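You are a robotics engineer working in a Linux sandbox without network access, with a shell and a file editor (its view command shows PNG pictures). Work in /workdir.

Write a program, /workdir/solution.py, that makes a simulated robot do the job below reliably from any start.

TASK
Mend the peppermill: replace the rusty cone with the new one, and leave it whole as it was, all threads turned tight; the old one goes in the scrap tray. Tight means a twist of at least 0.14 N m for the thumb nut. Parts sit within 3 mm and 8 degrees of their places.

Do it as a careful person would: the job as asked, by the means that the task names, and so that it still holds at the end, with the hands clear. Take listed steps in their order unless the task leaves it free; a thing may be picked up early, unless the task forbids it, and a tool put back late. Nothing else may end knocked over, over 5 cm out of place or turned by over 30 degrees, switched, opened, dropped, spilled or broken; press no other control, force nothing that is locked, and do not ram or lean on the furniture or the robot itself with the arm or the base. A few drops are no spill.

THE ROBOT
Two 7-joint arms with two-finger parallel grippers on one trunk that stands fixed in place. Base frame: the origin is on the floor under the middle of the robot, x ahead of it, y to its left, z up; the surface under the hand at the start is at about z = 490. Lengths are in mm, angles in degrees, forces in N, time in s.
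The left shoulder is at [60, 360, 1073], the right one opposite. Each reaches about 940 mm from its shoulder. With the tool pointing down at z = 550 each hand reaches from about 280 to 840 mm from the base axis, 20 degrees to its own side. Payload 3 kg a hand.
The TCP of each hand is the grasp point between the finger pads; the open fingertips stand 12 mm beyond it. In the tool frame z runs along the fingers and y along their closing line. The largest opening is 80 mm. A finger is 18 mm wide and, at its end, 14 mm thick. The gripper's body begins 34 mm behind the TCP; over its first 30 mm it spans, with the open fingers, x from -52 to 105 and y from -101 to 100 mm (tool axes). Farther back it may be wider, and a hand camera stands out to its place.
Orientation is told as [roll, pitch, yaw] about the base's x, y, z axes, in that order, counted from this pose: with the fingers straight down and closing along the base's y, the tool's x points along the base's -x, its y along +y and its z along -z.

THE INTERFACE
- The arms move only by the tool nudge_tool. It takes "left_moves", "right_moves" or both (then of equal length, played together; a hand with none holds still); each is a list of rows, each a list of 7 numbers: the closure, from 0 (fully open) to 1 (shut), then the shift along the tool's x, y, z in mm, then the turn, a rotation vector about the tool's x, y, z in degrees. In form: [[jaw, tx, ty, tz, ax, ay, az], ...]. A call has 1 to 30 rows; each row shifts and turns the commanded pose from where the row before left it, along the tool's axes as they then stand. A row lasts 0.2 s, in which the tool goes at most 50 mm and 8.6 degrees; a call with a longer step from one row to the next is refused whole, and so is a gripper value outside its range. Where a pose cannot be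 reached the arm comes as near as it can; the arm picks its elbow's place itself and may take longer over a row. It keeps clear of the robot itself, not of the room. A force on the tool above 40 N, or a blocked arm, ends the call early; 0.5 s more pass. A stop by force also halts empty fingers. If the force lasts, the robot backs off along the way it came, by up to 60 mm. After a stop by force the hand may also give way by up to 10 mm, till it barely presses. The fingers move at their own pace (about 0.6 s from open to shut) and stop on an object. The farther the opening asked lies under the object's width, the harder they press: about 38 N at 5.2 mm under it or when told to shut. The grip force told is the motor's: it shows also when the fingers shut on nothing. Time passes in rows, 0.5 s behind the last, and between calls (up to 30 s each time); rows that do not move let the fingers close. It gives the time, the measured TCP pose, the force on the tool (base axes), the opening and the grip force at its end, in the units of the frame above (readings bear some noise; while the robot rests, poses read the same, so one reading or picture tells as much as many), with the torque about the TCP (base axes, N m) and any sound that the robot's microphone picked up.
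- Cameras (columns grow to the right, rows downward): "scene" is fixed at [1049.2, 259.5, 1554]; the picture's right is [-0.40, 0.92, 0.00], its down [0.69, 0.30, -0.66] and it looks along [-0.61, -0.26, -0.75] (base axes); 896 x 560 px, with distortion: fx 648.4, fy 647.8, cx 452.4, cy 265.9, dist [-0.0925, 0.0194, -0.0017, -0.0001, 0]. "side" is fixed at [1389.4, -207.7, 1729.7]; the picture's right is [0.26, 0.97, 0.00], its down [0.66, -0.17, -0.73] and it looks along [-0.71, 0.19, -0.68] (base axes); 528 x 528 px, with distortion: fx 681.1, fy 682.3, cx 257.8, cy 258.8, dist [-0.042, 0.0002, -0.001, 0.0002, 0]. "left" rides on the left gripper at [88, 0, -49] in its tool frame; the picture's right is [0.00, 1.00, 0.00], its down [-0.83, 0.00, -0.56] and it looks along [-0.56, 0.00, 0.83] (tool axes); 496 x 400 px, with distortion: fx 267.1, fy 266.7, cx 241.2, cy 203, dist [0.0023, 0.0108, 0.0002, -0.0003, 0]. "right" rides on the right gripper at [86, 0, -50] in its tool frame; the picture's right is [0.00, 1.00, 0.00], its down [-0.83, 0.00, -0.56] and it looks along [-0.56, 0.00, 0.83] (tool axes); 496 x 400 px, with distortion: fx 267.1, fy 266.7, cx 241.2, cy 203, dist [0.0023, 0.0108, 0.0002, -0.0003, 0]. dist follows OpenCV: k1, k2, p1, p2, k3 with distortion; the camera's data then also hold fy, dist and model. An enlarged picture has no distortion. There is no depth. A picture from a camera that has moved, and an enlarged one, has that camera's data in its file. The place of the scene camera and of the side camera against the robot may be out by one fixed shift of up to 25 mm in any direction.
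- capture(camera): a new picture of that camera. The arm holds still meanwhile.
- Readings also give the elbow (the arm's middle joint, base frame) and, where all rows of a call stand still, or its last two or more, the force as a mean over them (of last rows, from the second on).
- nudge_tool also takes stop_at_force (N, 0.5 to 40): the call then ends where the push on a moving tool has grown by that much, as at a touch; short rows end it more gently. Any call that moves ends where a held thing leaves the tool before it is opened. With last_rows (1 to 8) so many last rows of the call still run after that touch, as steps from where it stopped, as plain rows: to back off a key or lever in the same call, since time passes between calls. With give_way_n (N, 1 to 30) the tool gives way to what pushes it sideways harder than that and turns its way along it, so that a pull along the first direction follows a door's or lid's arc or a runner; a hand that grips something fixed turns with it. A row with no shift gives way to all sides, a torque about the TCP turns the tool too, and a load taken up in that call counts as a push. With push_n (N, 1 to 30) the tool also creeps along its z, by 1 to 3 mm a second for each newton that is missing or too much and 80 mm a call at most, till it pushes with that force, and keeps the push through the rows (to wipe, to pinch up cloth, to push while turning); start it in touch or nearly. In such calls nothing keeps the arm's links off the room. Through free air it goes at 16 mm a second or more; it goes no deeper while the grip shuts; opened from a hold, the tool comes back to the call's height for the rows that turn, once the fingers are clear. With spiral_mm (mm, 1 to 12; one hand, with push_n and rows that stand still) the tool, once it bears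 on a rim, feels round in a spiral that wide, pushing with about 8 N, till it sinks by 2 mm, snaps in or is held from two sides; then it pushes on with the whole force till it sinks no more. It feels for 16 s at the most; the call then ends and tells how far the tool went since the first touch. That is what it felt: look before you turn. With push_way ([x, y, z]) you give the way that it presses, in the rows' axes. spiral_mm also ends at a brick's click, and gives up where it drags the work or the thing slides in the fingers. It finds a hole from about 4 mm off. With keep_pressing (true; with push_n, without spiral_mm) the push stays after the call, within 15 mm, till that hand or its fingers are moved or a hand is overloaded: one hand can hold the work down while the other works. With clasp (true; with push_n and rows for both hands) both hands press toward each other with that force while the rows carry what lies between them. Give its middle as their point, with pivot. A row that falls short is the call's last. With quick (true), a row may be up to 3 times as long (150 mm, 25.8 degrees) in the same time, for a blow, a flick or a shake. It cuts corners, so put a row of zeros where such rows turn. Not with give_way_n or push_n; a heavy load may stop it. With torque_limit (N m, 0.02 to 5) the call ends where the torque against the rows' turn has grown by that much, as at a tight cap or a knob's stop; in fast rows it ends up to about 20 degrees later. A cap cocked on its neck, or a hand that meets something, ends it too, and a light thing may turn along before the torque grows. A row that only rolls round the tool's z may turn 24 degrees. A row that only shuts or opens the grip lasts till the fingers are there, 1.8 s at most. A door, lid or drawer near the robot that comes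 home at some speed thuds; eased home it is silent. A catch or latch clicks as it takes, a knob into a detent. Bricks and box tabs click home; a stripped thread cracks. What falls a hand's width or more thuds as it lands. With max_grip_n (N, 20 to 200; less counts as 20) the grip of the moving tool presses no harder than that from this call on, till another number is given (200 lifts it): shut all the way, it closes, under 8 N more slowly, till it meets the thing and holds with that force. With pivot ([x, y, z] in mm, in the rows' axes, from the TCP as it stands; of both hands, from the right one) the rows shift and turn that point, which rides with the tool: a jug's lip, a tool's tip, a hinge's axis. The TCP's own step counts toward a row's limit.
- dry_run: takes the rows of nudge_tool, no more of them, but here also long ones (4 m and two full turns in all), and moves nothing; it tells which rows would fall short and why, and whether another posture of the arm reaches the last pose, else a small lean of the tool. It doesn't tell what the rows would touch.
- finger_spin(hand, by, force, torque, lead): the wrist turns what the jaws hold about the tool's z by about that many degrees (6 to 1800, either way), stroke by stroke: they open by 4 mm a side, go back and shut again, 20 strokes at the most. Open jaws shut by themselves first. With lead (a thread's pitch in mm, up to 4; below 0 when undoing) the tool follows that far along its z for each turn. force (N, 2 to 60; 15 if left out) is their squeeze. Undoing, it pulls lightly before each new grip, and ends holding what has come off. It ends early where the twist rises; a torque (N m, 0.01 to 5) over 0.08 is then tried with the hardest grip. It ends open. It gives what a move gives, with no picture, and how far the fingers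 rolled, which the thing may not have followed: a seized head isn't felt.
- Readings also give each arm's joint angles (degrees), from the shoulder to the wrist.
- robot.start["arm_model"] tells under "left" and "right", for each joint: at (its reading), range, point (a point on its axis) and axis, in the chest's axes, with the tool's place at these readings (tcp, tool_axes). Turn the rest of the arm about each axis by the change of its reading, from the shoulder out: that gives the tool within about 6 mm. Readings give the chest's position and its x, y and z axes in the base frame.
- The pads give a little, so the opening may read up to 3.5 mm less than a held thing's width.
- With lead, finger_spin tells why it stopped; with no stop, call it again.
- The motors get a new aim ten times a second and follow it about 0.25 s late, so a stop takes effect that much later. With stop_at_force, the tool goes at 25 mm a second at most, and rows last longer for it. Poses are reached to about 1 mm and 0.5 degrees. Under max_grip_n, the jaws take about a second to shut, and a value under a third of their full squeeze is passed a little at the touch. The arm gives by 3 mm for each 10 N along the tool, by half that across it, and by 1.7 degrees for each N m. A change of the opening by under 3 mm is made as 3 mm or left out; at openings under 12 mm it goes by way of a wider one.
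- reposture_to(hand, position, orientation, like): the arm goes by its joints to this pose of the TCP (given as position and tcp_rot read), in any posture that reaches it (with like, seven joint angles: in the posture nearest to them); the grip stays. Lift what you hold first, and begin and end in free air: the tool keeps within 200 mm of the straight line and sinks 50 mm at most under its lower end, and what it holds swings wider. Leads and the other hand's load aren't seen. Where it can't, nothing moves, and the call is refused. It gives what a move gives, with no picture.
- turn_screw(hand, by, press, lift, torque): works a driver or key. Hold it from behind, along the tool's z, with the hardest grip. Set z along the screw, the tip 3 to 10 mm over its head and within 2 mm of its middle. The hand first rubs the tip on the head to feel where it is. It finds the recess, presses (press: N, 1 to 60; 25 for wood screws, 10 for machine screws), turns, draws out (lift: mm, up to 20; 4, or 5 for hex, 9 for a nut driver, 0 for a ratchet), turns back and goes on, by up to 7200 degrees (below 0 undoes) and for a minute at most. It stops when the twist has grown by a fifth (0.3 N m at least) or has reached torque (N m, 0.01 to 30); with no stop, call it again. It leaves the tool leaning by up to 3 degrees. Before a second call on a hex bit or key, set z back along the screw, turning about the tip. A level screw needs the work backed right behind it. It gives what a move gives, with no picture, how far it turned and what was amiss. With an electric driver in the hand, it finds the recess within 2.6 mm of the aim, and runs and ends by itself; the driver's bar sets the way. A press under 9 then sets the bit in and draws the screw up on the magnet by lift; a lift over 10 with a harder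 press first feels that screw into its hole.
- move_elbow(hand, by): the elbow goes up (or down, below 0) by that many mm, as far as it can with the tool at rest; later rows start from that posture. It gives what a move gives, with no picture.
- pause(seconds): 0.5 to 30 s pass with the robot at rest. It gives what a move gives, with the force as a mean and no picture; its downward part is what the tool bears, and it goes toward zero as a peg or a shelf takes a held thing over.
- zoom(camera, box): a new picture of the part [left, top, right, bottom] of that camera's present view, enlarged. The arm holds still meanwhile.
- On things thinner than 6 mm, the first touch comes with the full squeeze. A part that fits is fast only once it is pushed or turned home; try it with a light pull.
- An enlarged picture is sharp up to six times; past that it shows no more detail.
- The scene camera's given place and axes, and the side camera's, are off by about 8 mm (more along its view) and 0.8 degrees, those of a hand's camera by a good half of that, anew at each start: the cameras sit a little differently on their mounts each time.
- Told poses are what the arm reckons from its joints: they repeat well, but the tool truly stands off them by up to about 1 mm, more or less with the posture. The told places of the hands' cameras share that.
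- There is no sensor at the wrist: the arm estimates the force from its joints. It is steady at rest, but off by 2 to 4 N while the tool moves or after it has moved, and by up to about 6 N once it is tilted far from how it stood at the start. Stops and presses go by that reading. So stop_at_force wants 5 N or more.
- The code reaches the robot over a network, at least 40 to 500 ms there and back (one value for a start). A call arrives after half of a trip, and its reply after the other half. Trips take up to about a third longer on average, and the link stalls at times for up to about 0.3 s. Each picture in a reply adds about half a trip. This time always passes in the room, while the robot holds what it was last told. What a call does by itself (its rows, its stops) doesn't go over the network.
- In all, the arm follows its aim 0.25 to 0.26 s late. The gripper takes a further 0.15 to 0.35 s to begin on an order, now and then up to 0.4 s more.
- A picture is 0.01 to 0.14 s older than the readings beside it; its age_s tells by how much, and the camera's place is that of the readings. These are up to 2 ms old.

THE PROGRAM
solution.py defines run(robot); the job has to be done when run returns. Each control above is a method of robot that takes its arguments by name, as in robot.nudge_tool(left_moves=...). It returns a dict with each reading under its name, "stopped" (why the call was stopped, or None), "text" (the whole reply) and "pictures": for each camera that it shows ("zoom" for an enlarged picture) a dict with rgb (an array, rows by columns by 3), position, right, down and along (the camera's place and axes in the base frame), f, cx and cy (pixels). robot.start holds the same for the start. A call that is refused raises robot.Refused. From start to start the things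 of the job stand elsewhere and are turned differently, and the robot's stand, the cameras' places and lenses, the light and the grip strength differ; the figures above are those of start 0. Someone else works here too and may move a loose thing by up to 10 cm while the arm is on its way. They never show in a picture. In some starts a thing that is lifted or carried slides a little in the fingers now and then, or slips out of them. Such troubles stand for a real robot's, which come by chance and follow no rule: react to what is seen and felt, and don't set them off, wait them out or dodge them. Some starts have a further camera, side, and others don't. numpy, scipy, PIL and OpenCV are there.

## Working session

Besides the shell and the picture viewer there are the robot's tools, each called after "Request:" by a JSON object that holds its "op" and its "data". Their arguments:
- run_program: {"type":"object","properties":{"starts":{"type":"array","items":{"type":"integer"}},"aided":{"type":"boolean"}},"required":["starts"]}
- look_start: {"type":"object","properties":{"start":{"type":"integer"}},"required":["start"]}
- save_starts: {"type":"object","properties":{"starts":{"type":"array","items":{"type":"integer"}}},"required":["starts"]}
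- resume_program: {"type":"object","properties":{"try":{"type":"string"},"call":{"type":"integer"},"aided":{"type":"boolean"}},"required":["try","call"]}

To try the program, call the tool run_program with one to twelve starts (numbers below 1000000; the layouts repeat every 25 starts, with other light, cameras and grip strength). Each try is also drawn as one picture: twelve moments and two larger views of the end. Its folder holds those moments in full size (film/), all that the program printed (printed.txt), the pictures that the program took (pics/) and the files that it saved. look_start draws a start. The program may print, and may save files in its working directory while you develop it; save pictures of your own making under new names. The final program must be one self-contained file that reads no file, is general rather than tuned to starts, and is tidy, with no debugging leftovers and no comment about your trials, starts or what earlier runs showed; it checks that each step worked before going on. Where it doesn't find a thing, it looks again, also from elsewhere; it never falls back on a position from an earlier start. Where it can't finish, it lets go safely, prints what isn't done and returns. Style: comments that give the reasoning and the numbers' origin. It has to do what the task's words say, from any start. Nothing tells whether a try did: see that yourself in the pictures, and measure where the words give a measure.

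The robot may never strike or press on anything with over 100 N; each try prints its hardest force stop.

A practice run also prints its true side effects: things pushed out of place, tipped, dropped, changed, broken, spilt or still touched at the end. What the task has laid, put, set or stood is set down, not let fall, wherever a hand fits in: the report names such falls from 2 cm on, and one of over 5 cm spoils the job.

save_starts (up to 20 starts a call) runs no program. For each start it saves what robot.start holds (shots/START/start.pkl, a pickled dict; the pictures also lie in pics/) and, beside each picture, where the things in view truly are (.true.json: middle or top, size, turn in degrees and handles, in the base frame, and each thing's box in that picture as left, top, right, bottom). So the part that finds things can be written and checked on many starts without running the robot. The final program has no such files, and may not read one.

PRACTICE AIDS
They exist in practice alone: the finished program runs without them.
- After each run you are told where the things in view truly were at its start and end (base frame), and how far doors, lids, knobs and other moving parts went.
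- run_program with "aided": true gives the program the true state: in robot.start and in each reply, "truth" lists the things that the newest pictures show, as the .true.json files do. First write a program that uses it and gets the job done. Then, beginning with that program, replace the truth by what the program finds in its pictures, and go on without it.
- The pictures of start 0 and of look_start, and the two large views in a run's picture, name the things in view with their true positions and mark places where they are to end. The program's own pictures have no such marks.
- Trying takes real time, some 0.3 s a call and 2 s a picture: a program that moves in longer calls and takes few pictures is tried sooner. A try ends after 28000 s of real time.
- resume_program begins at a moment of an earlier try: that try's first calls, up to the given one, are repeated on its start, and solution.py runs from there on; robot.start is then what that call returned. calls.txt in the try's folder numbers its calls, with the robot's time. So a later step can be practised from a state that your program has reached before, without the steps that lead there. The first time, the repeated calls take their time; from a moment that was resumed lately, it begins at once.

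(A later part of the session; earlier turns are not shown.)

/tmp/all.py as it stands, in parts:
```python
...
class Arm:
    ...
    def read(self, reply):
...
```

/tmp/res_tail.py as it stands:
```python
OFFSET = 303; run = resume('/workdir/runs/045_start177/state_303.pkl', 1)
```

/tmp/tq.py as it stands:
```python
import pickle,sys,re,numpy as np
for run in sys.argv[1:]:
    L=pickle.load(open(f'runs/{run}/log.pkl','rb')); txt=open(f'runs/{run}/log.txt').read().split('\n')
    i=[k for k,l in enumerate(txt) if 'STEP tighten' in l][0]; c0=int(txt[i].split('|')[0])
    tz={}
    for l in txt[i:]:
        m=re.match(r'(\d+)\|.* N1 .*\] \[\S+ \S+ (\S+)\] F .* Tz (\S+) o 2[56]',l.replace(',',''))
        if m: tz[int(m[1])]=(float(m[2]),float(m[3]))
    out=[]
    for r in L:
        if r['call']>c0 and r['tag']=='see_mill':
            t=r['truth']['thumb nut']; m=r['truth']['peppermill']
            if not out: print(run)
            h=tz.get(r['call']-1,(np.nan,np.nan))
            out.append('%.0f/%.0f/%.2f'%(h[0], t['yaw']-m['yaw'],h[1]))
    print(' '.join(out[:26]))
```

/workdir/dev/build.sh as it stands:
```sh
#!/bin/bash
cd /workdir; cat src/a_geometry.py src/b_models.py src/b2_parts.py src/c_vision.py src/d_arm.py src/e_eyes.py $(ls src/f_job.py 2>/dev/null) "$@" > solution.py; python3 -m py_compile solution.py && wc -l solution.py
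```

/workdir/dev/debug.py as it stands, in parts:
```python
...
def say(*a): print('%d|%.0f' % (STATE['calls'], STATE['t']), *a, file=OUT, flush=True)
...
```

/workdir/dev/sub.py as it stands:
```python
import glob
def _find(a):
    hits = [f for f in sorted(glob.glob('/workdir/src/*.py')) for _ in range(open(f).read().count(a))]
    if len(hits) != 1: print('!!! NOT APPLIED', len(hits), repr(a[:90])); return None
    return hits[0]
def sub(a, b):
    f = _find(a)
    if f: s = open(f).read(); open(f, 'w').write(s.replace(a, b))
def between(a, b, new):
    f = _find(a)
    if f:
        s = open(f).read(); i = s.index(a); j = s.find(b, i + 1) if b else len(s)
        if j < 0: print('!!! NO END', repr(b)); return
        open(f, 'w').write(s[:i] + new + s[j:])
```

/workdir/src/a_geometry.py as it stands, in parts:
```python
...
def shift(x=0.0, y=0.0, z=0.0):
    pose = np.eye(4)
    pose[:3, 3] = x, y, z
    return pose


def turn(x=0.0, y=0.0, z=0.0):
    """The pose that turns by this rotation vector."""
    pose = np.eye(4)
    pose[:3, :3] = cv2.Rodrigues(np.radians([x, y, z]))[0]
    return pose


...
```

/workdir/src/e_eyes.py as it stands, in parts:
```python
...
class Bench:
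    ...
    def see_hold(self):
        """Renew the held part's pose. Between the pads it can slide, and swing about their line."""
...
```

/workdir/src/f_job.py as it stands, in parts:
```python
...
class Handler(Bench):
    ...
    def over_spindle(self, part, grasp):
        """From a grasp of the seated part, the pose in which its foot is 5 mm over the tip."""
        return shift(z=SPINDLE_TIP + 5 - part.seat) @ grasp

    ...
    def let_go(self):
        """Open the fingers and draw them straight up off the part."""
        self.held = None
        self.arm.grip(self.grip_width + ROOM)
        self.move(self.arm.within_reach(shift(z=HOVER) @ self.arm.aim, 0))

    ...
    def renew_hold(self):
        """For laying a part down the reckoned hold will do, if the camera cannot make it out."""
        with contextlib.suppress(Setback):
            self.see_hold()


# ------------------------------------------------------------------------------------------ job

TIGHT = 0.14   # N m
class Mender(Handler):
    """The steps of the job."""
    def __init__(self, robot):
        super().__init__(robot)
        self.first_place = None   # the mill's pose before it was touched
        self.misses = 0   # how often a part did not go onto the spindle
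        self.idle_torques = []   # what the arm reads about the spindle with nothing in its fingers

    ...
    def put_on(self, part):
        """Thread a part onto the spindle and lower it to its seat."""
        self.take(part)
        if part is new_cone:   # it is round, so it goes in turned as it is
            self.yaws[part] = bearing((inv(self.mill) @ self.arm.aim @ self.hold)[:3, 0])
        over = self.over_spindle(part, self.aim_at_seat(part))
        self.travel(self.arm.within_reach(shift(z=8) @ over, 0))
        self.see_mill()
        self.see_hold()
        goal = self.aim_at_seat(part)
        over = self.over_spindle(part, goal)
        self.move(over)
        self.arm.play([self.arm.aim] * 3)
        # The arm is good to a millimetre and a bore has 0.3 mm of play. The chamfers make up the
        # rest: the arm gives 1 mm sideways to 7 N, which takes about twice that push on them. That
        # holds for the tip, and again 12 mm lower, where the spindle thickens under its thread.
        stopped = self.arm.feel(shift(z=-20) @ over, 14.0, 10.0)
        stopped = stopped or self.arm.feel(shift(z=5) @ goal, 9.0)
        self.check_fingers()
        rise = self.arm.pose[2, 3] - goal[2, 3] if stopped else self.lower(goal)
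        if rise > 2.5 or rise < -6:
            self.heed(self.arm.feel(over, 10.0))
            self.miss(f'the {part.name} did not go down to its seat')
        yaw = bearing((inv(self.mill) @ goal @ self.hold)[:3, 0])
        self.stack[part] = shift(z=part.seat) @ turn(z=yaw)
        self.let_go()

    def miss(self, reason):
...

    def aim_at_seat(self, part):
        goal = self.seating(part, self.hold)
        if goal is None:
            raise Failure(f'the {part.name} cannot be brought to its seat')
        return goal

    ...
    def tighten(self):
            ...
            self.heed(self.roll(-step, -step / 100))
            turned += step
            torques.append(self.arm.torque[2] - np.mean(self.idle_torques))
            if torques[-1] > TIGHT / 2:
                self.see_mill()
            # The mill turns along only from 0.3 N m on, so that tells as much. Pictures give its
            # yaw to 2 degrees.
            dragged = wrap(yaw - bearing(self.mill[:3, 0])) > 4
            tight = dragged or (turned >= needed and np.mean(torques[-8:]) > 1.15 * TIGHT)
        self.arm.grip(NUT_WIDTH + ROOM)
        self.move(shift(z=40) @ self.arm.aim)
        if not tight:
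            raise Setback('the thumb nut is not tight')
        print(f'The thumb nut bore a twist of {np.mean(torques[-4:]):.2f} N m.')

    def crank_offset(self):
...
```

```bash
cd /workdir && cp dev/fallback_054.py solution.py; grep -l "did not go down" runs/0[2-5]*/log.txt | tr '\n' ' '; echo; ls -d runs/0[2-5]*/log.txt | wc -l; for f in $(grep -l "did not go down" runs/0[3-5]*/log.txt | head -6); do echo == $f; grep -B9 "did not go down" $f | grep -v SWIVEL | cut -c1-210 | tail -9; done; python3 dev/tq.py '055*' | sed -e 's/^rise.*| /rise /' | cut -c1-190
```

```text
runs/036_start101/log.txt runs/038_start114/log.txt runs/039_start129/log.txt runs/041_start129/log.txt 
125
== runs/036_start101/log.txt
228|446 SEE see_hold CRANK 0.59 [765.80 100.11 961.16 y-114.3 t1.9] 0.4s
228|446 HOLD crank [-0.37  0.01 -0.26 -0.19  0.07  0.06] -> [-1.02  0.89 -0.46  0.34  1.14  0.12]
229|449  N4  [766.1, 101.8, 966.8] [0.2, -0.9, -113.5] F [0.7, -0.2, -1.1] Tz 0.0 o 22.4 40.8 
229|449 RESID [ 0.33  1.16 -0.08] 0.25
230|450  N3  [766.0, 101.8, 966.8] [0.2, -0.9, -113.5] F [0.8, -0.3, -1.0] Tz 0.01 o 22.4 41.5 
231|452  N8 {'stop_at_force': 14.0} [765.5, 101.7, 953.3] [0.2, -0.9, -113.5] F [0.6, -1.7, -1.3] Tz -0.11 o 22.4 40.7 
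232|454  N3 {'stop_at_force': 9.0} [765.3, 101.9, 949.2] [0.2, -0.9, -113.5] F [1.0, -1.1, -2.2] Tz -0.06 o 22.4 40.7 ['stopped in row 3 (left hand): TOUCH']
233|455  N5 {'stop_at_force': 10.0} [765.1, 101.2, 966.1] [0.2, -0.9, -113.5] F [-0.3, 0.3, -1.7] Tz -0.32 o 22.4 41.2 
233|455 SETBACK the crank did not go down to its seat
== runs/038_start114/log.txt
256|528 SEE tight CRANK 0.60 [690.93 -25.54 961.14 y-76.7 t0.9]
256|528 SEE see_hold CRANK 0.62 [690.90 -25.44 961.14 y-76.7 t1.2] 0.5s
256|528 HOLD crank [-0.69  0.01  0.29  0.08  0.02  0.07] -> [-0.92  0.2   0.46  0.43  0.91  0.01]
257|530  N4  [691.3, -24.7, 967.1] [-0.3, -0.9, -75.8] F [-1.0, -0.2, -1.6] Tz -0.07 o 22.6 41.6 
258|531  N3  [691.4, -24.7, 967.2] [-0.2, -0.9, -75.8] F [-1.0, 0.0, -1.6] Tz -0.07 o 22.6 42.2 
259|533  N8 {'stop_at_force': 14.0} [691.3, -24.3, 954.3] [-0.2, -0.9, -75.8] F [-1.2, -0.9, -1.7] Tz -0.02 o 22.6 42.0 
260|535  N3 {'stop_at_force': 9.0} [691.7, -24.8, 949.3] [-0.3, -0.9, -75.8] F [-1.8, 0.2, -1.8] Tz -0.19 o 22.6 41.8 ['stopped in row 3 (left hand): TOUCH']
261|536  N5 {'stop_at_force': 10.0} [691.1, -24.7, 967.4] [-0.3, -0.9, -75.8] F [-0.6, -2.3, -2.1] Tz -0.15 o 22.6 41.7 
261|536 SETBACK the crank did not go down to its seat
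== runs/039_start129/log.txt
458|1069 SEE see_hold BRIDGE 0.78 [790.85 171.17 960.68 y86.1 t0.1] 0.7s
458|1069 HOLD bridge [ 0.17 -0.   -0.1  -0.09 -0.17 -0.01] -> [-0.27 -0.05 -0.44  0.1  -0.31 -0.1 ]
459|1071  N4  [791.4, 171.1, 974.4] [0.0, 0.3, 86.7] F [-1.8, 0.2, -0.2] Tz 0.09 o 27.2 38.6 ['left hand out of reach, approached as far as the arm can: row 1 (row 1: joint 1, 7 at its end (1 is at the shoulder
459|1071 RESID [-5.05  3.2  -6.9 ] 0.12
460|1072  N3  [791.4, 171.1, 974.4] [0.0, 0.3, 86.7] F [-1.6, 0.4, -0.1] Tz 0.09 o 27.2 38.2 
461|1074  N15 {'stop_at_force': 14.0} [791.3, 171.8, 969.5] [0.1, 0.8, 87.2] F [0.3, -0.8, -1.8] Tz -0.21 o 27.2 38.0 ['left hand out of reach, approached as far as the arm can: row 4 (row 4: joint 1, 7 at its 
462|1076  N7 {'stop_at_force': 9.0} [791.5, 171.3, 950.0] [0.0, 0.9, 87.1] F [1.2, -2.5, -2.0] Tz 0.16 o 27.2 37.8 ['stopped in row 7 (left hand): TOUCH']
463|1078  N5 {'stop_at_force': 10.0} [791.3, 172.1, 967.2] [0.0, 0.9, 87.1] F [0.5, 0.0, -2.7] Tz -0.01 o 27.2 38.1 
463|1078 SETBACK the bridge did not go down to its seat
== runs/041_start129/log.txt
490|1160 RESID [-10.9    8.01 -96.42] 1.04
491|1161  N3  [787.7, 175.2, 1063.4] [-0.5, 0.9, 87.8] F [1.1, -1.1, 0.5] Tz 0.09 o 27.2 37.9 J [164, -54, -120, 58, -44, 87, 118] 
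492|1164  N30 {'stop_at_force': 14.0} [788.4, 175.3, 1040.5] [-0.6, 0.9, 88.3] F [2.3, -0.9, -1.0] Tz 0.01 o 27.2 37.8 J [163, -54, -123, 61, -42, 83, 119] ['left hand out of reach, approached as far as the arm
493|1167  N30 {'stop_at_force': 14.0} [788.6, 175.4, 1020.3] [-0.5, 0.8, 88.3] F [-0.5, -0.7, 0.1] Tz -0.01 o 27.2 38.1 J [163, -54, -125, 64, -41, 80, 119] ['left hand out of reach, approached as far as the ar
494|1170  N7 {'stop_at_force': 9.0} [788.6, 175.1, 994.8] [-0.4, 1.3, 88.3] F [1.9, -1.0, -1.3] Tz 0.12 o 27.2 38.1 J [164, -53, -129, 66, -39, 76, 119] 
495|1172  N7 {'stop_at_force': 6.0} [789.2, 175.3, 983.7] [-0.4, 1.3, 88.3] F [1.0, -0.5, -1.1] Tz 0.12 o 27.2 38.1 J [164, -54, -129, 67, -39, 75, 119] 
495|1172 CONTACT -inf
496|1175  N13 {'stop_at_force': 10.0} [788.7, 175.0, 1040.9] [-0.5, 1.3, 88.3] F [0.8, -1.0, -1.6] Tz -0.06 o 27.2 38.1 J [164, -53, -125, 61, -40, 83, 118] 
496|1175 SETBACK the bridge did not go down to its seat
== 055_start1019
rise 6.6 5.5 4.5 3.4 2.4 1.4 0.6 T 0.7  idle -0.13
   -13 -13 -4 3 6 4 -4 -1 29 19 17 44 35 17
== 055_start2035
rise 6.6 5.6 4.6 3.5 2.5 1.4 0.6 T 0.6  idle 0.13
   6 23 34 20 38 29 50 42 9 5 42 29 44 48 42 12 29 44 40 32 38 44 28 38 26 31 46
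== 055_start2037
rise 6.6 5.5 4.5 3.3 2.2 1.4 0.4 T 0.4  idle 0.02
   -1 19 26 26 28 30 29 32 25 26 20 22 27 24 21 7 4 29
```

```bash
cd /workdir && awk '/STEP put_on new cone/,/STEP put_on setting/' runs/055_start2037/log.txt | grep -v -E "SWIVEL" | cut -c1-200 | tail -48
```

```text
165|385 RESID [ 0.45 -0.08  0.8 ] 0.08
166|387  N7 {'stop_at_force': 7.0} [708.1, 248.1, 828.9] [0.2, -0.1, -35.9] F [1.1, -0.8, 0.7] Tz 0.16 o 28.3 0.0 J [6, 37, 4, 102, -4, 40, -24] 
167|388  N2  [708.2, 248.1, 829.1] [0.2, -0.1, -35.9] F [1.2, -0.8, 0.6] Tz 0.14 o 28.3 0.0 J [6, 37, 4, 102, -4, 40, -24] 
168|390  N1  [708.2, 248.2, 828.9] [0.2, -0.1, -35.9] F [1.1, -0.5, 0.7] Tz 0.14 o 13.9 31.0 J [6, 37, 4, 102, -4, 40, -24] 
169|392  N7 {'stop_at_force': 10.0} [708.1, 248.1, 857.6] [0.2, -0.1, -35.9] F [1.7, 0.4, -2.9] Tz -0.03 o 13.9 31.2 J [6, 34, 4, 103, -3, 43, -24] 
170|396  N13  [740.3, 92.2, 1005.7] [0.2, -0.1, -35.9] F [-0.6, -0.5, -2.7] Tz -0.05 o 13.9 31.0 J [16, 37, 7, 75, -5, 68, -12] 
170|396 RESID [0.64 0.34 0.19] 0.14
171|396 SEE see_mill MILL 0.64 [741.08 91.17 784.21 y70.4 t0.0] 0.3s
172|396 SEE tight CONE 0.61 [740.85 92.20 961.33 y69.0 t0.3]
172|396 SEE see_hold CONE 0.63 [741.16 91.97 961.22 y69.1 t0.4] 0.4s
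172|396 HOLD new cone [  -0.22    0.01   -0.4  -104.87    0.04    0.07] -> [  -0.36    0.53   -0.63 -104.87   -0.01    0.46]
173|399  N4  [740.2, 91.4, 997.8] [0.2, -0.1, -36.4] F [0.8, -1.6, -1.1] Tz -0.06 o 13.9 31.1 J [16, 37, 8, 75, -5, 68, -12] 
174|401  N3  [740.3, 91.4, 997.8] [0.2, -0.1, -36.4] F [0.7, -1.6, -1.1] Tz -0.05 o 13.9 31.1 J [16, 37, 8, 75, -5, 68, -12] 
175|404  N12 {'stop_at_force': 14.0} [740.4, 91.1, 977.5] [0.2, -0.1, -36.4] F [2.1, -1.8, 0.1] Tz 0.14 o 13.9 30.9 J [16, 38, 7, 77, -5, 65, -12] 
176|407  N13 {'stop_at_force': 9.0} [740.7, 91.5, 921.8] [0.2, -0.1, -36.4] F [0.7, -0.4, -0.7] Tz -0.01 o 13.9 31.3 J [16, 42, 7, 79, -6, 59, -12] 
177|410  N7 {'stop_at_force': 6.0} [740.5, 91.6, 917.1] [0.2, -0.1, -36.4] F [0.8, 0.4, -1.1] Tz 0.09 o 13.9 30.6 J [16, 42, 7, 80, -6, 59, -12] ['stopped in row 7 (left hand): TOUCH']
177|410 CONTACT 0.53
178|411  N1  [740.5, 91.6, 917.1] [0.2, -0.1, -36.4] F [0.7, 0.6, -1.0] Tz 0.08 o 27.8 0.0 J [16, 42, 7, 80, -6, 59, -12] 
179|413  N5  [740.7, 91.6, 971.7] [0.2, -0.1, -36.4] F [1.7, -2.6, -1.1] Tz -0.01 o 27.8 0.1 J [16, 39, 7, 77, -5, 64, -12] 
179|413 RESID [0.2  0.64 0.41] 0.29
179|413 STEP put_on bridge
179|413 DO pick_up bridge
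180|418  N16  [517.1, 364.4, 839.5] [-0.1, -0.1, -19.2] F [1.5, -0.8, -0.9] Tz 0.01 o 41.9 0.0 J [1, 11, -1, 146, 1, 23, -20] 
180|418 RESID [0.04 1.36 0.2 ] 0.14
181|418 SEE see_close BRIDGE 0.80 [517.54 363.46 770.05 y-19.2 t0.4] 0.6s
181|418 GRASP bridge [517.54 363.46 770.05 y-19.2 t0.4] tool [517.5  363.55 784.55 -19.17  -0.34  -0.16] askew 0 truth [517.0, 364.0, 776.0] tilt 0 off [ 0.5 -0.5  0.5]
182|420  N4  [517.7, 364.4, 811.8] [-0.1, -0.1, -19.2] F [1.6, -1.2, 0.9] Tz 0.2 o 41.9 0.1 J [1, 16, -1, 145, 1, 19, -21] 
182|420 RESID [-0.03  0.74  0.75] 0.23
183|423  N7 {'stop_at_force': 7.0} [518.2, 364.3, 784.4] [-0.1, -0.1, -19.2] F [0.3, -1.3, 1.7] Tz 0.01 o 41.9 0.1 J [0, 21, -1, 144, 2, 15, -21] 
184|424  N2  [518.1, 364.3, 784.4] [-0.1, -0.1, -19.2] F [0.2, -1.4, 1.6] Tz 0.02 o 41.9 0.0 J [0, 21, -1, 144, 2, 15, -21] 
185|425  N1  [518.1, 364.4, 784.5] [-0.4, -0.2, -19.2] F [-0.2, -1.7, 1.2] Tz -0.06 o 27.4 31.1 J [0, 21, 0, 144, 2, 15, -21] 
186|428  N7 {'stop_at_force': 10.0} [517.5, 364.4, 812.6] [-0.4, -0.2, -19.2] F [0.3, 0.4, -2.5] Tz -0.05 o 27.4 31.5 J [0, 16, 0, 145, 2, 19, -21] 
187|433  N21  [740.7, 92.0, 975.8] [-0.2, -0.1, 70.2] F [1.5, -0.9, -2.4] Tz -0.04 o 27.4 31.2 J [21, 38, 1, 77, -1, 65, 92] 
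187|433 RESID [-0.37  0.62 -0.14] 0.17
188|433 SEE see_mill MILL 0.66 [740.54 91.10 784.06 y70.7 t0.0] 0.3s
189|433 SEE tight BRIDGE 0.60 [740.60 91.86 959.87 y70.4 t0.4]
189|433 SEE see_hold BRIDGE 0.66 [740.91 93.04 959.12 y70.1 t0.6] 0.5s
189|433 HOLD bridge [ 0.28 -0.02 -0.04 -0.03 -0.06 -0.13] -> [-0.9   0.19  2.18  0.15 -0.46 -0.06]
190|436  N4  [739.8, 90.9, 970.1] [-0.3, 0.3, 70.7] F [1.2, -1.4, -0.6] Tz -0.01 o 27.4 30.7 J [21, 38, 1, 78, 0, 64, 92] 
190|436 RESID [-0.46  0.82 -0.35] 0.28
191|438  N3  [739.8, 90.9, 970.0] [-0.3, 0.3, 70.7] F [1.2, -1.4, -0.7] Tz -0.03 o 27.4 30.8 J [21, 38, 1, 78, 0, 64, 92] 
192|441  N12 {'stop_at_force': 14.0} [740.5, 90.7, 950.2] [0.1, 0.5, 70.7] F [1.1, -1.4, -0.5] Tz 0.07 o 27.4 31.2 J [21, 40, 1, 78, 0, 62, 92] 
193|443  N7 {'stop_at_force': 9.0} [740.1, 90.6, 924.4] [0.1, 0.5, 70.7] F [0.1, -1.0, -1.5] Tz 0.02 o 27.4 30.8 J [21, 42, 1, 79, 0, 60, 92] 
194|446  N7 {'stop_at_force': 6.0} [740.5, 90.5, 918.1] [0.1, 0.3, 70.7] F [0.6, -1.8, -0.2] Tz 0.15 o 27.4 31.0 J [21, 42, 1, 79, 0, 59, 92] ['stopped in row 7 (left hand): TOUCH']
194|446 CONTACT -0.65
195|448  N1  [740.5, 90.6, 918.1] [0.1, 0.3, 70.7] F [0.4, -1.7, -0.3] Tz 0.15 o 41.4 0.1 J [21, 42, 1, 79, 0, 59, 92] 
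196|449  N5  [739.9, 90.1, 972.8] [0.1, 0.3, 70.7] F [1.5, 1.5, -1.1] Tz -0.12 o 41.4 0.1 J [21, 38, 1, 77, 0, 65, 92] 
196|449 STEP put_on setting wheel
```

```bash
cd /workdir && cat > /tmp/ed.py <<'E'
exec(open('/workdir/dev/sub.py').read())
sub('''            tight = dragged or (turned >= needed and np.mean(torques[-8:]) > 1.15 * TIGHT)
''','''            twist = np.mean(torques[-8:])
            tight = dragged or (turned >= needed and twist > 1.15 * TIGHT)
''')
sub('''        print(f'The thumb nut bore a twist of {np.mean(torques[-4:]):.2f} N m.')
''','''        print('The thumb nut is so tight that it turns the mill.' if dragged
              else f'The thumb nut bears a twist of {twist:.2f} N m.')
''')
sub('''        self.misses = 0   # how often a part did not go onto the spindle
''','''        self.misses = 0   # how often in a row a part did not go onto the spindle
''')
sub('''        self.see_hold()
        goal = self.aim_at_seat(part)
        over = self.over_spindle(part, goal)
''','''        self.see_hold()
        goal = self.feeler() @ self.aim_at_seat(part)
        over = self.over_spindle(part, goal)
''')
sub('''        self.stack[part] = shift(z=part.seat) @ turn(z=yaw)
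        self.let_go()
''','''        self.stack[part], self.misses = shift(z=part.seat) @ turn(z=yaw), 0
        self.let_go()
''')
sub('''    def aim_at_seat(self, part):
''','''    def feeler(self):
        """After two misses the arm may stand off its told pose, so the aim circles by 1 mm."""
        return shift(*turn(z=100 * self.misses)[:3, 0]) if self.misses > 1 else shift()

    def aim_at_seat(self, part):
''')
E
python3 /tmp/ed.py
cat > dev/p6.py <<'E'

# injected aiming bias for one part per run
import random as _r
_aim = Mender.aim_at_seat
def _am2(s, part):
    if 'bias' not in STATE:
        g = _r.Random(int(abs(s.first_place[0, 3] * 10))); STATE['bias'] = (g.choice([new_cone, bridge, wheel, crank]), g.uniform(0, 360)); say('BIAS', STATE['bias'][0].name, STATE['bias'][1])
    p, a = STATE['bias']
    return shift(*(1.9 * turn(z=a)[:3, 0])) @ _aim(s, part) if part is p else _aim(s, part)
Mender.aim_at_seat = _am2
E
dev/build.sh dev/debug.py dev/p3.py dev/p6.py dev/p5.py
```

```text
2241 solution.py
```

Request:
{"op": "run_program", "data": {"starts": [2046,2047,2048,2049,2050,2051], "aided": true}}

```text
start 2046: the program ran to its end; ended at 651 s after 326 calls; force stops 0; side effects: none; picture: runs/056_start2046/film.png
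truly, at the start (base frame, mm): peppermill middle [717.0, 38.0, 866.0], turned -78.0 degrees; new cone middle [724.0, 184.0, 806.0], turned -92.0 degrees; mill bridge middle [721.0, 38.0, 908.0], turned -78.0 degrees; setting wheel middle [721.0, 38.0, 921.0], turned -78.0 degrees; mill crank middle [730.0, -1.0, 946.0], turned -78.0 degrees; thumb nut middle [721.0, 38.0, 951.0], turned -78.0 degrees; rusty cone middle [721.0, 39.0, 894.0], turned -78.0 degrees; scrap tray top [678.0, -123.0, 788.0], turned -92.0 degrees
truly, at the end (base frame, mm): peppermill middle [717.0, 38.0, 866.0], turned -79.0 degrees; new cone middle [722.0, 40.0, 894.0], turned -90.0 degrees; mill bridge middle [722.0, 39.0, 908.0], turned -79.0 degrees; setting wheel middle [722.0, 39.0, 921.0], turned -81.0 degrees; mill crank middle [728.0, -1.0, 945.0], turned -82.0 degrees; thumb nut middle [722.0, 39.0, 951.0], turned -62.0 degrees; rusty cone middle [677.0, -123.0, 810.0], turned -98.0 degrees; scrap tray top [678.0, -123.0, 788.0], turned -92.0 degrees
Trying again: the rusty cone slipped out of the fingers.
The thumb nut bears a twist of 0.22 N m.
The mill is mended.

start 2047: the program ran to its end; ended at 366 s after 122 calls; force stops 0; side effects: none; picture: runs/056_start2047/film.png
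truly, at the start (base frame, mm): peppermill middle [770.0, 148.0, 866.0], turned -83.0 degrees; new cone middle [770.0, 343.0, 806.0], turned -66.0 degrees; mill bridge middle [775.0, 149.0, 908.0], turned -83.0 degrees; setting wheel middle [775.0, 149.0, 921.0], turned -83.0 degrees; mill crank middle [779.0, 109.0, 946.0], turned -83.0 degrees; thumb nut middle [775.0, 149.0, 951.0], turned -83.0 degrees; rusty cone middle [775.0, 149.0, 894.0], turned -83.0 degrees; scrap tray top [725.0, -28.0, 788.0], turned -90.0 degrees
truly, at the end (base frame, mm): peppermill middle [771.0, 149.0, 866.0], turned -83.0 degrees; new cone middle [770.0, 343.0, 806.0], turned -66.0 degrees; mill bridge middle [776.0, 149.0, 908.0], turned -83.0 degrees; setting wheel middle [776.0, 150.0, 921.0], turned -84.0 degrees; mill crank middle [856.0, 5.0, 797.0], turned 97.0 degrees; thumb nut middle [600.0, 197.0, 781.0], turned 173.0 degrees; rusty cone middle [776.0, 149.0, 894.0], turned -84.0 degrees; scrap tray top [724.0, -30.0, 788.0], turned -91.0 degrees
Trying again: the crank slipped out of the fingers.
Stopped: the hand cannot get at the crank. Not done: take off the crank, take off the setting wheel, take off the bridge, put the rusty cone in the tray, put on the new cone, put on the bridge, put on the setting wheel, put on the crank, screw the thumb nut on tight.

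start 2048: the program ran to its end; ended at 860 s after 441 calls; force stops 0; side effects: none; picture: runs/056_start2048/film.png
truly, at the start (base frame, mm): peppermill middle [792.0, 77.0, 866.0], turned -132.0 degrees; new cone middle [771.0, 257.0, 806.0], turned 117.0 degrees; mill bridge middle [796.0, 74.0, 908.0], turned -132.0 degrees; setting wheel middle [796.0, 74.0, 921.0], turned -132.0 degrees; mill crank middle [769.0, 44.0, 946.0], turned -132.0 degrees; thumb nut middle [796.0, 74.0, 951.0], turned -132.0 degrees; rusty cone middle [796.0, 74.0, 894.0], turned -132.0 degrees; scrap tray top [728.0, -101.0, 788.0], turned -92.0 degrees; scrap tray middle [728.0, -101.0, 795.0], turned -92.0 degrees
truly, at the end (base frame, mm): peppermill middle [792.0, 77.0, 866.0], turned -133.0 degrees; new cone middle [796.0, 73.0, 894.0], turned 119.0 degrees; mill bridge middle [795.0, 73.0, 908.0], turned -132.0 degrees; setting wheel middle [796.0, 74.0, 921.0], turned -134.0 degrees; mill crank middle [767.0, 45.0, 945.0], turned -136.0 degrees; thumb nut middle [796.0, 74.0, 951.0], turned 56.0 degrees; rusty cone middle [702.0, -100.0, 810.0], turned -132.0 degrees; scrap tray top [728.0, -101.0, 788.0], turned -92.0 degrees
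truly, parts that move: white mailer front wall turns from 90 (shut) to 0 (open) degrees: 0 at the start, 0 to 0 on the way, 0 at the end
Trying again: the thumb nut slipped out of the fingers.
Trying again: the setting wheel slipped out of the fingers.
Trying again: the bridge did not go down to its seat.
Trying again: the bridge did not go down to its seat.
The thumb nut bears a twist of 0.17 N m.
The mill is mended.

start 2049: the program ran to its end; ended at 721 s after 347 calls; force stops 0; side effects: none; picture: runs/056_start2049/film.png
truly, at the start (base frame, mm): peppermill middle [683.0, 17.0, 866.0], turned -101.0 degrees; new cone middle [760.0, 144.0, 806.0], turned -74.0 degrees; mill bridge middle [688.0, 16.0, 908.0], turned -101.0 degrees; setting wheel middle [688.0, 16.0, 921.0], turned -101.0 degrees; mill crank middle [680.0, -23.0, 946.0], turned -101.0 degrees; thumb nut middle [688.0, 16.0, 951.0], turned -101.0 degrees; rusty cone middle [688.0, 16.0, 894.0], turned -101.0 degrees; scrap tray top [677.0, -154.0, 788.0], turned -75.0 degrees; scrap tray middle [677.0, -154.0, 795.0], turned -75.0 degrees
truly, at the end (base frame, mm): peppermill middle [684.0, 18.0, 866.0], turned -101.0 degrees; new cone middle [688.0, 17.0, 894.0], turned -74.0 degrees; mill bridge middle [689.0, 17.0, 908.0], turned -102.0 degrees; setting wheel middle [689.0, 17.0, 921.0], turned -114.0 degrees; mill crank middle [678.0, -22.0, 945.0], turned -105.0 degrees; thumb nut middle [689.0, 17.0, 951.0], turned -117.0 degrees; rusty cone middle [653.0, -160.0, 810.0], turned -101.0 degrees; scrap tray top [677.0, -154.0, 788.0], turned -75.0 degrees
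Trying again: the setting wheel slipped out of the fingers.
The thumb nut bears a twist of 0.24 N m.
The mill is mended.

start 2050: the program ran to its end; ended at 724 s after 377 calls; force stops 0; side effects: none; picture: runs/056_start2050/film.png
truly, at the start (base frame, mm): peppermill middle [718.0, 46.0, 866.0], turned -69.0 degrees; new cone middle [739.0, 168.0, 806.0], turned -175.0 degrees; mill bridge middle [722.0, 48.0, 908.0], turned -69.0 degrees; setting wheel middle [722.0, 48.0, 921.0], turned -69.0 degrees; mill crank middle [736.0, 10.0, 946.0], turned -69.0 degrees; thumb nut middle [722.0, 48.0, 951.0], turned -69.0 degrees; rusty cone middle [722.0, 48.0, 894.0], turned -69.0 degrees; scrap tray top [683.0, -125.0, 788.0], turned -89.0 degrees; scrap tray middle [683.0, -125.0, 795.0], turned -89.0 degrees
truly, at the end (base frame, mm): peppermill middle [718.0, 47.0, 866.0], turned -69.0 degrees; new cone middle [722.0, 48.0, 894.0], turned -176.0 degrees; mill bridge middle [721.0, 49.0, 908.0], turned -69.0 degrees; setting wheel middle [722.0, 48.0, 921.0], turned -75.0 degrees; mill crank middle [735.0, 10.0, 945.0], turned -72.0 degrees; thumb nut middle [722.0, 48.0, 951.0], turned -61.0 degrees; rusty cone middle [683.0, -125.0, 810.0], turned -70.0 degrees; scrap tray top [683.0, -125.0, 788.0], turned -89.0 degrees
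Trying again: the bridge did not go down to its seat.
The thumb nut bears a twist of 0.17 N m.
The thumb nut bears a twist of 0.16 N m.
The mill is mended.

start 2051: the program ran to its end; ended at 675 s after 362 calls; force stops 0; side effects: none; picture: runs/056_start2051/film.png
truly, at the start (base frame, mm): peppermill middle [759.0, 104.0, 866.0], turned -114.0 degrees; new cone middle [765.0, 272.0, 806.0], turned -56.0 degrees; mill bridge middle [763.0, 102.0, 908.0], turned -114.0 degrees; setting wheel middle [763.0, 102.0, 921.0], turned -114.0 degrees; mill crank middle [747.0, 65.0, 946.0], turned -114.0 degrees; thumb nut middle [763.0, 102.0, 951.0], turned -114.0 degrees; rusty cone middle [763.0, 102.0, 894.0], turned -114.0 degrees; scrap tray top [729.0, -72.0, 788.0], turned -90.0 degrees
truly, at the end (base frame, mm): peppermill middle [758.0, 103.0, 866.0], turned -115.0 degrees; new cone middle [763.0, 101.0, 894.0], turned -55.0 degrees; mill bridge middle [763.0, 102.0, 908.0], turned -115.0 degrees; setting wheel middle [762.0, 101.0, 921.0], turned -126.0 degrees; mill crank middle [744.0, 66.0, 945.0], turned -118.0 degrees; thumb nut middle [762.0, 101.0, 951.0], turned -114.0 degrees; rusty cone middle [729.0, -71.0, 810.0], turned -107.0 degrees; scrap tray top [729.0, -72.0, 788.0], turned -90.0 degrees
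The thumb nut bears a twist of 0.17 N m.
The thumb nut bears a twist of 0.19 N m.
The mill is mended.
```

```bash
cd /workdir && cp dev/fallback_054.py solution.py; grep -A40 "STEP park crank" runs/056_start2047/log.txt | grep -v SWIVEL | cut -c1-230; ls runs/056_start2047 runs/056_start2047/pics | tail -30; cat dev/res.sh dev/p5.py
```

```text
92|213 STEP park crank
93|219  N26  [776.0, 150.4, 1022.5] [-0.3, 0.0, -82.3] F [0.2, 0.9, -0.8] Tz -0.08 o 36.4 0.0 J [6, 41, 15, 66, -10, 74, -61] 
94|219 SEE see_mill MILL 0.76 [776.67 150.63 784.80 y96.9 t0.0] 0.2s
95|219 SEE see_on_spindle CRANK 0.61 [776.48 150.34 926.97 y-82.8 t3.4] 2.3s
95|219 GRASP crank [776.67 150.63 926.80 y-82.8 t0.0] tool [776.67 150.63 941.3  -82.83   0.     0.  ] askew 0 truth [780.0, 109.0, 944.0] tilt 4 off [1.6 2.2 2.8]
96|224  N5  [776.6, 150.9, 969.1] [-0.2, -0.1, -82.8] F [1.0, 0.9, -1.3] Tz -0.11 o 36.4 0.0 J [6, 43, 15, 71, -11, 68, -61] 
97|226  N7 {'stop_at_force': 7.0} [776.8, 150.4, 940.8] [-0.2, -0.1, -82.8] F [0.9, 0.8, 0.7] Tz -0.01 o 36.4 0.0 J [6, 45, 15, 72, -11, 65, -61] 
98|228  N2  [776.8, 150.4, 941.1] [-0.2, -0.1, -82.8] F [0.9, 0.7, 0.7] Tz 0.0 o 36.4 0.1 J [6, 45, 15, 72, -11, 65, -61] 
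99|229  N1  [776.5, 150.3, 941.0] [-0.3, 0.0, -82.8] F [-0.3, 0.5, 1.0] Tz 0.02 o 22.6 40.5 J [6, 45, 15, 72, -11, 65, -61] 
100|231  N7 {'stop_at_force': 10.0} [776.8, 151.2, 968.6] [-0.2, 0.0, -82.8] F [1.1, 0.1, -2.7] Tz -0.11 o 22.6 40.6 J [6, 43, 15, 71, -11, 68, -62] 
101|231 SEE tight CRANK 0.60 [777.12 150.97 954.58 y-82.9 t3.5]
101|231 SEE see_hold CRANK 0.60 [777.13 150.70 954.34 y-82.9 t3.9] 0.5s
101|231 HOLD crank [ 0.31 -0.04 -0.31  0.03  0.   -0.3 ] -> [-1.16  0.26 -0.45  0.15  3.54 -0.33]
101|231 DO set_on_table crank
101|231 FOOTING 0
102|234  N17  [734.6, 144.1, 983.6] [0.2, -1.0, -82.7] F [1.6, 1.3, -0.6] Tz -0.16 o 0.0 29.3 J [5, 34, 16, 85, -9, 62, -60] ['stopped in row 5 (left hand): the held thing left the tool; the commanded pose is now the measured one'
102|234 RESID [  -3.48  152.17 -148.98] 2.59
102|234 SETBACK the crank slipped out of the fingers
102|234 DO pick_up crank
102|234 DO find_lost crank
103|236  N1  [734.5, 144.0, 983.7] [0.1, -1.0, -82.7] F [1.4, 1.3, -0.5] Tz -0.17 o 40.0 0.1 J [5, 34, 16, 85, -9, 62, -60] 
104|240  N15  [776.5, 150.7, 1023.3] [0.0, 0.2, -16.6] F [-0.4, 0.3, -0.9] Tz -0.02 o 40.0 0.1 J [13, 40, 5, 66, -4, 74, 1] 
105|240 SEE see_mill MILL 0.82 [776.61 150.48 784.59 y96.8 t0.0] 0.2s
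106|240 SEE see_on_spindle CRANK 0.16 [776.28 150.80 926.19 y-74.5 t1.4] 2.5s
106|240 DO search crank
107|246  N8  [734.8, 143.4, 1084.7] [0.0, 0.1, -17.5] F [1.7, 1.0, -1.8] Tz -0.19 o 40.0 0.0 J [13, 30, 6, 74, -3, 76, 2] 
109|249  N12  [659.2, -31.7, 1037.0] [0.2, -0.1, -33.0] F [1.2, -0.3, -0.4] Tz 0.1 o 40.0 0.0 J [25, 33, 12, 78, -7, 70, 4] 
111|255  N22  [659.0, -31.8, 1037.1] [-0.3, 0.1, -153.0] F [1.3, 1.2, -0.7] Tz -0.08 o 40.0 0.2 J [12, 36, 30, 77, -18, 72, -110] 
112|255 LYING crank at [659. -32. 793.] score 0.36 [764.23 -75.99 810.09 y177.0 t123.1] gap -1.8 truth [856.0, 5.0, 797.0] tilt 78 off [-131.5  -62.2    6.6] 36s
113|287  N22  [714.3, -50.7, 1037.9] [-0.2, -0.2, -32.2] F [-0.7, 1.4, 0.2] Tz -0.16 o 40.0 0.1 J [27, 49, 10, 50, -7, 82, 2] 
115|293  N22  [714.6, -50.4, 1037.8] [0.1, 0.4, -152.0] F [0.8, 2.2, -1.8] Tz -0.08 o 40.0 0.1 J [20, 51, 25, 50, -20, 83, -113] 
115|293 RESID [ 0.43 -0.23 -0.21] 0.41
116|293 LYING crank at [724. -57. 804.] score 0.47 [763.97 -78.43 807.65 y-179.8 t103.6] gap -1.9 truth [856.0, 5.0, 797.0] tilt 78 off [-131.3  -64.2    3. ] 36s
117|324  N19  [758.7, 31.6, 1037.5] [-0.1, 0.0, -55.2] F [1.8, 1.2, -1.2] Tz -0.09 o 40.0 0.1 J [20, 49, 11, 49, -8, 82, -27] 
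096_zoom.json
096_zoom.png
104_zoom.json
104_zoom.png
111_zoom.json
111_zoom.png
120_zoom.json
120_zoom.png
121_zoom.json
121_zoom.png
128_zoom.json
128_zoom.png
132_zoom.json
132_zoom.png
133_zoom.json
133_zoom.png
136_zoom.json
136_zoom.png
138_zoom.json
138_zoom.png
140_zoom.json
140_zoom.png
143_zoom.json
143_zoom.png
145_zoom.json
145_zoom.png
148_zoom.json
148_zoom.png
150_zoom.json
150_zoom.png
#!/bin/bash
# dev/res.sh run call [steps]
cd /workdir; echo "OFFSET = ${4:-$2}; run = resume('/workdir/runs/$1/state_$2.pkl', ${3:-1})" > /tmp/res_tail.py; dev/build.sh dev/debug.py dev/p3.py dev/p5.py /tmp/res_tail.py

# ---- dev: state dumps and resuming
_THINGS = {t.name: t for t in (nut, crank, wheel, bridge, old_cone, new_cone, tray)}
class _P(pickle.Pickler):
    def persistent_id(s, o): return o.name if isinstance(o, Thing) else None
class _U(pickle.Unpickler):
    def persistent_load(s, n): return _THINGS[n]
def _dump(s):
    if s.arm.side != 'left' or s.bare is None: return
    d = {k: v for k, v in vars(s).items() if k not in ('robot', 'arm', 'other', 'bare', 'lens')}
    d['_arms'] = [{k: v for k, v in vars(a).items() if k != 'robot'} for a in (s.arm, s.other)]
    d['_lens'] = {k: getattr(s.lens, k) for k in ('focal', 'centre', 'limit')}
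    d['_bare'] = dict(zip(s.bare.__code__.co_freevars, [c.cell_contents for c in s.bare.__closure__]))
    d['_step'] = STATE.get('step')
    _P(open('state_%d.pkl' % STATE['calls'], 'wb')).dump(d)
_in5 = Handler.insist
def _i5(s, step, *a):
    for i, st in enumerate(s.plan()):
        if st[1].__name__ == step.__name__ and tuple(st[2:]) == a: STATE['step'] = i
    return _in5(s, step, *a)
Handler.insist = _i5
for _c, _n in ((Bench, 'find_lost'), (Handler, 'proper_grasp')):
    def _w(f, n=_n):
        def g(s, *a): _dump(s); return f(s, *a)
        return g
    setattr(_c, _n, _w(getattr(_c, _n)))
def resume(path, last=99):
    def go(robot):
        STATE['calls'] = OFFSET
        d = _U(open(path, 'rb')).load(); m = Mender.__new__(Mender); STATE['bench'] = m; m.robot = robot
        m.arm, m.other = Arm.__new__(Arm), Arm.__new__(Arm)
        for a, v in zip((m.arm, m.other), d.pop('_arms')): vars(a).update(v); a.robot = robot; a.elbow = np.array(robot.start[a.side + '_elbow'])
        m.lens = View.__new__(View); vars(m.lens).update(d.pop('_lens'))
        def mk(room, origin, cell): return lambda points: map_coordinates(room, ((points[:, :2] - origin) / cell + 1).T[::-1], order=1)
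        m.misses = 0; m.bare = mk(**d.pop('_bare')); i = d.pop('_step'); vars(m).update(d)
        try:
            for st in m.plan()[i:i + last]: m.insist(*st[1:])
            print('resumed steps done')
        except Failure as e: print('Stopped', e)
        m.withdraw()
    return wrapped(go)
```

View /workdir/runs/056_start2047/film.png

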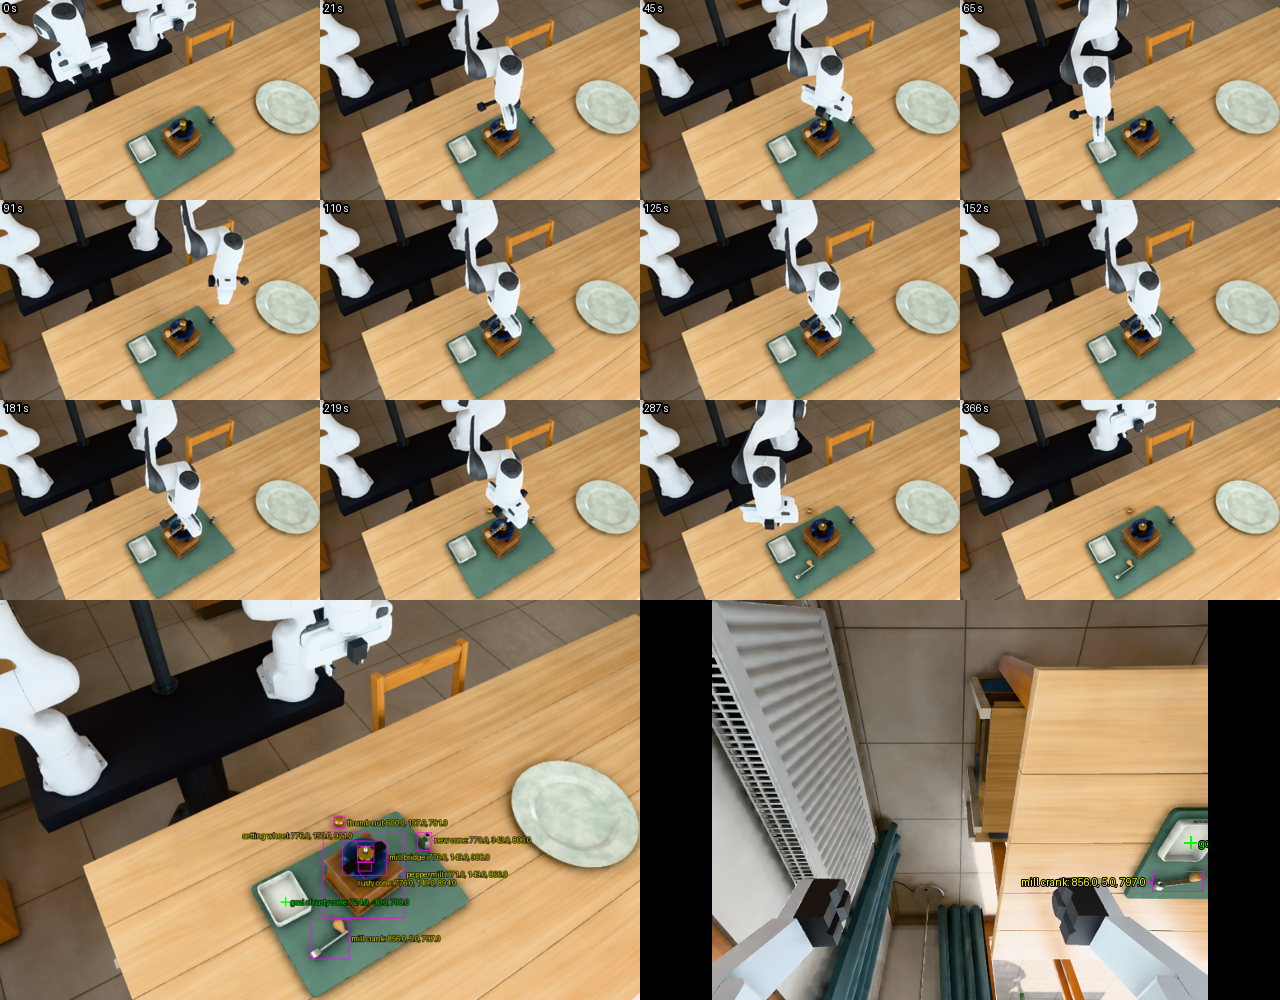

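```bash
cd /workdir && tail -14 runs/056_start2047/log.txt | grep -v SWIVEL | cut -c1-230; ls runs/056_start2047/*.pkl; cat /tmp/st.py
```

```text
116|293 LYING crank at [724. -57. 804.] score 0.47 [763.97 -78.43 807.65 y-179.8 t103.6] gap -1.9 truth [856.0, 5.0, 797.0] tilt 78 off [-131.3  -64.2    3. ] 36s
117|324  N19  [758.7, 31.6, 1037.5] [-0.1, 0.0, -55.2] F [1.8, 1.2, -1.2] Tz -0.09 o 40.0 0.1 J [20, 49, 11, 49, -8, 82, -27] 
119|329  N19  [758.8, 31.6, 1037.5] [0.1, -0.1, 64.8] F [-0.5, 0.3, -0.2] Tz -0.07 o 40.0 0.0 J [28, 49, -6, 49, 4, 82, 88] 
120|329 LYING crank at [869. -20. 793.] score 0.70 [881.66 -30.59 796.31 y97.3 t78.6] gap 0.0 truth [856.0, 5.0, 797.0] tilt 78 off [1.2 1.5 0.4] 35s
120|329 PLAN proper_grasp none 0.0
120|329 PLAN makeshift_grasp none 15.8
120|329 DO drag crank
120|329 FAILURE the hand cannot get at the crank
120|329 STEP unload
121|361  N1  [758.8, 31.7, 1037.5] [0.1, -0.1, 64.8] F [-0.6, 0.4, -0.4] Tz -0.07 o 54.0 0.1 J [28, 49, -6, 49, 4, 82, 88] 
122|366  N21  [496.2, 263.5, 1194.6] [0.1, 0.0, 0.2] F [1.2, 1.3, -1.0] Tz -0.08 o 54.0 0.1 J [20, -21, -6, 122, -2, 78, 15] 
122|366 END rss 219 cpu 143 real 309
runs/056_start2047/log.pkl
runs/056_start2047/state_102.pkl
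runs/056_start2047/state_120.pkl
exec(open('/tmp/ds.py').read()); exec(open('/workdir/src/f_job.py').read())
class _U(pickle.Unpickler):
    def persistent_load(s, n): return THINGS[n]
def restore(run, call):
    f = glob.glob(f'/workdir/runs/{run}/**/state_{call}.pkl', recursive=True)[0]
    d = _U(open(f, 'rb')).load(); m = Mender.__new__(Mender)
    m.arm, m.other = Arm.__new__(Arm), Arm.__new__(Arm)
    for a, v in zip((m.arm, m.other), d.pop('_arms')): vars(a).update(v)
    m.lens = View.__new__(View); vars(m.lens).update(d.pop('_lens'))
    def mk(room, origin, cell): return lambda points: map_coordinates(room, ((points[:, :2] - origin) / cell + 1).T[::-1], order=1)
    m.bare = mk(**d.pop('_bare')); d.pop('_step'); vars(m).update(d); return m
NM={id(v):k for k,v in dict(MILL=MILL,TRAY=TRAY,CONE=CONE,BRIDGE=BRIDGE,WHEEL=WHEEL,CRANK=CRANK,NUT=NUT,BOARD=BOARD).items()}
def worst(h,g,o,but=()):
    w=(99,'')
    for nm,pts in (('palm',PALM.points),('fing',np.vstack([b.surface(6.0) for b in finger_blocks(o)]))):
        P=apply(g,pts); w=min(w,(P[:,2].min()-h.table(),nm+'-table'),*[(s.gap(apply(inv(at),P)).min(),nm+'-'+NM[id(s)]) for s,at in h.things(but)])
    return round(w[0],1),w[1]
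```

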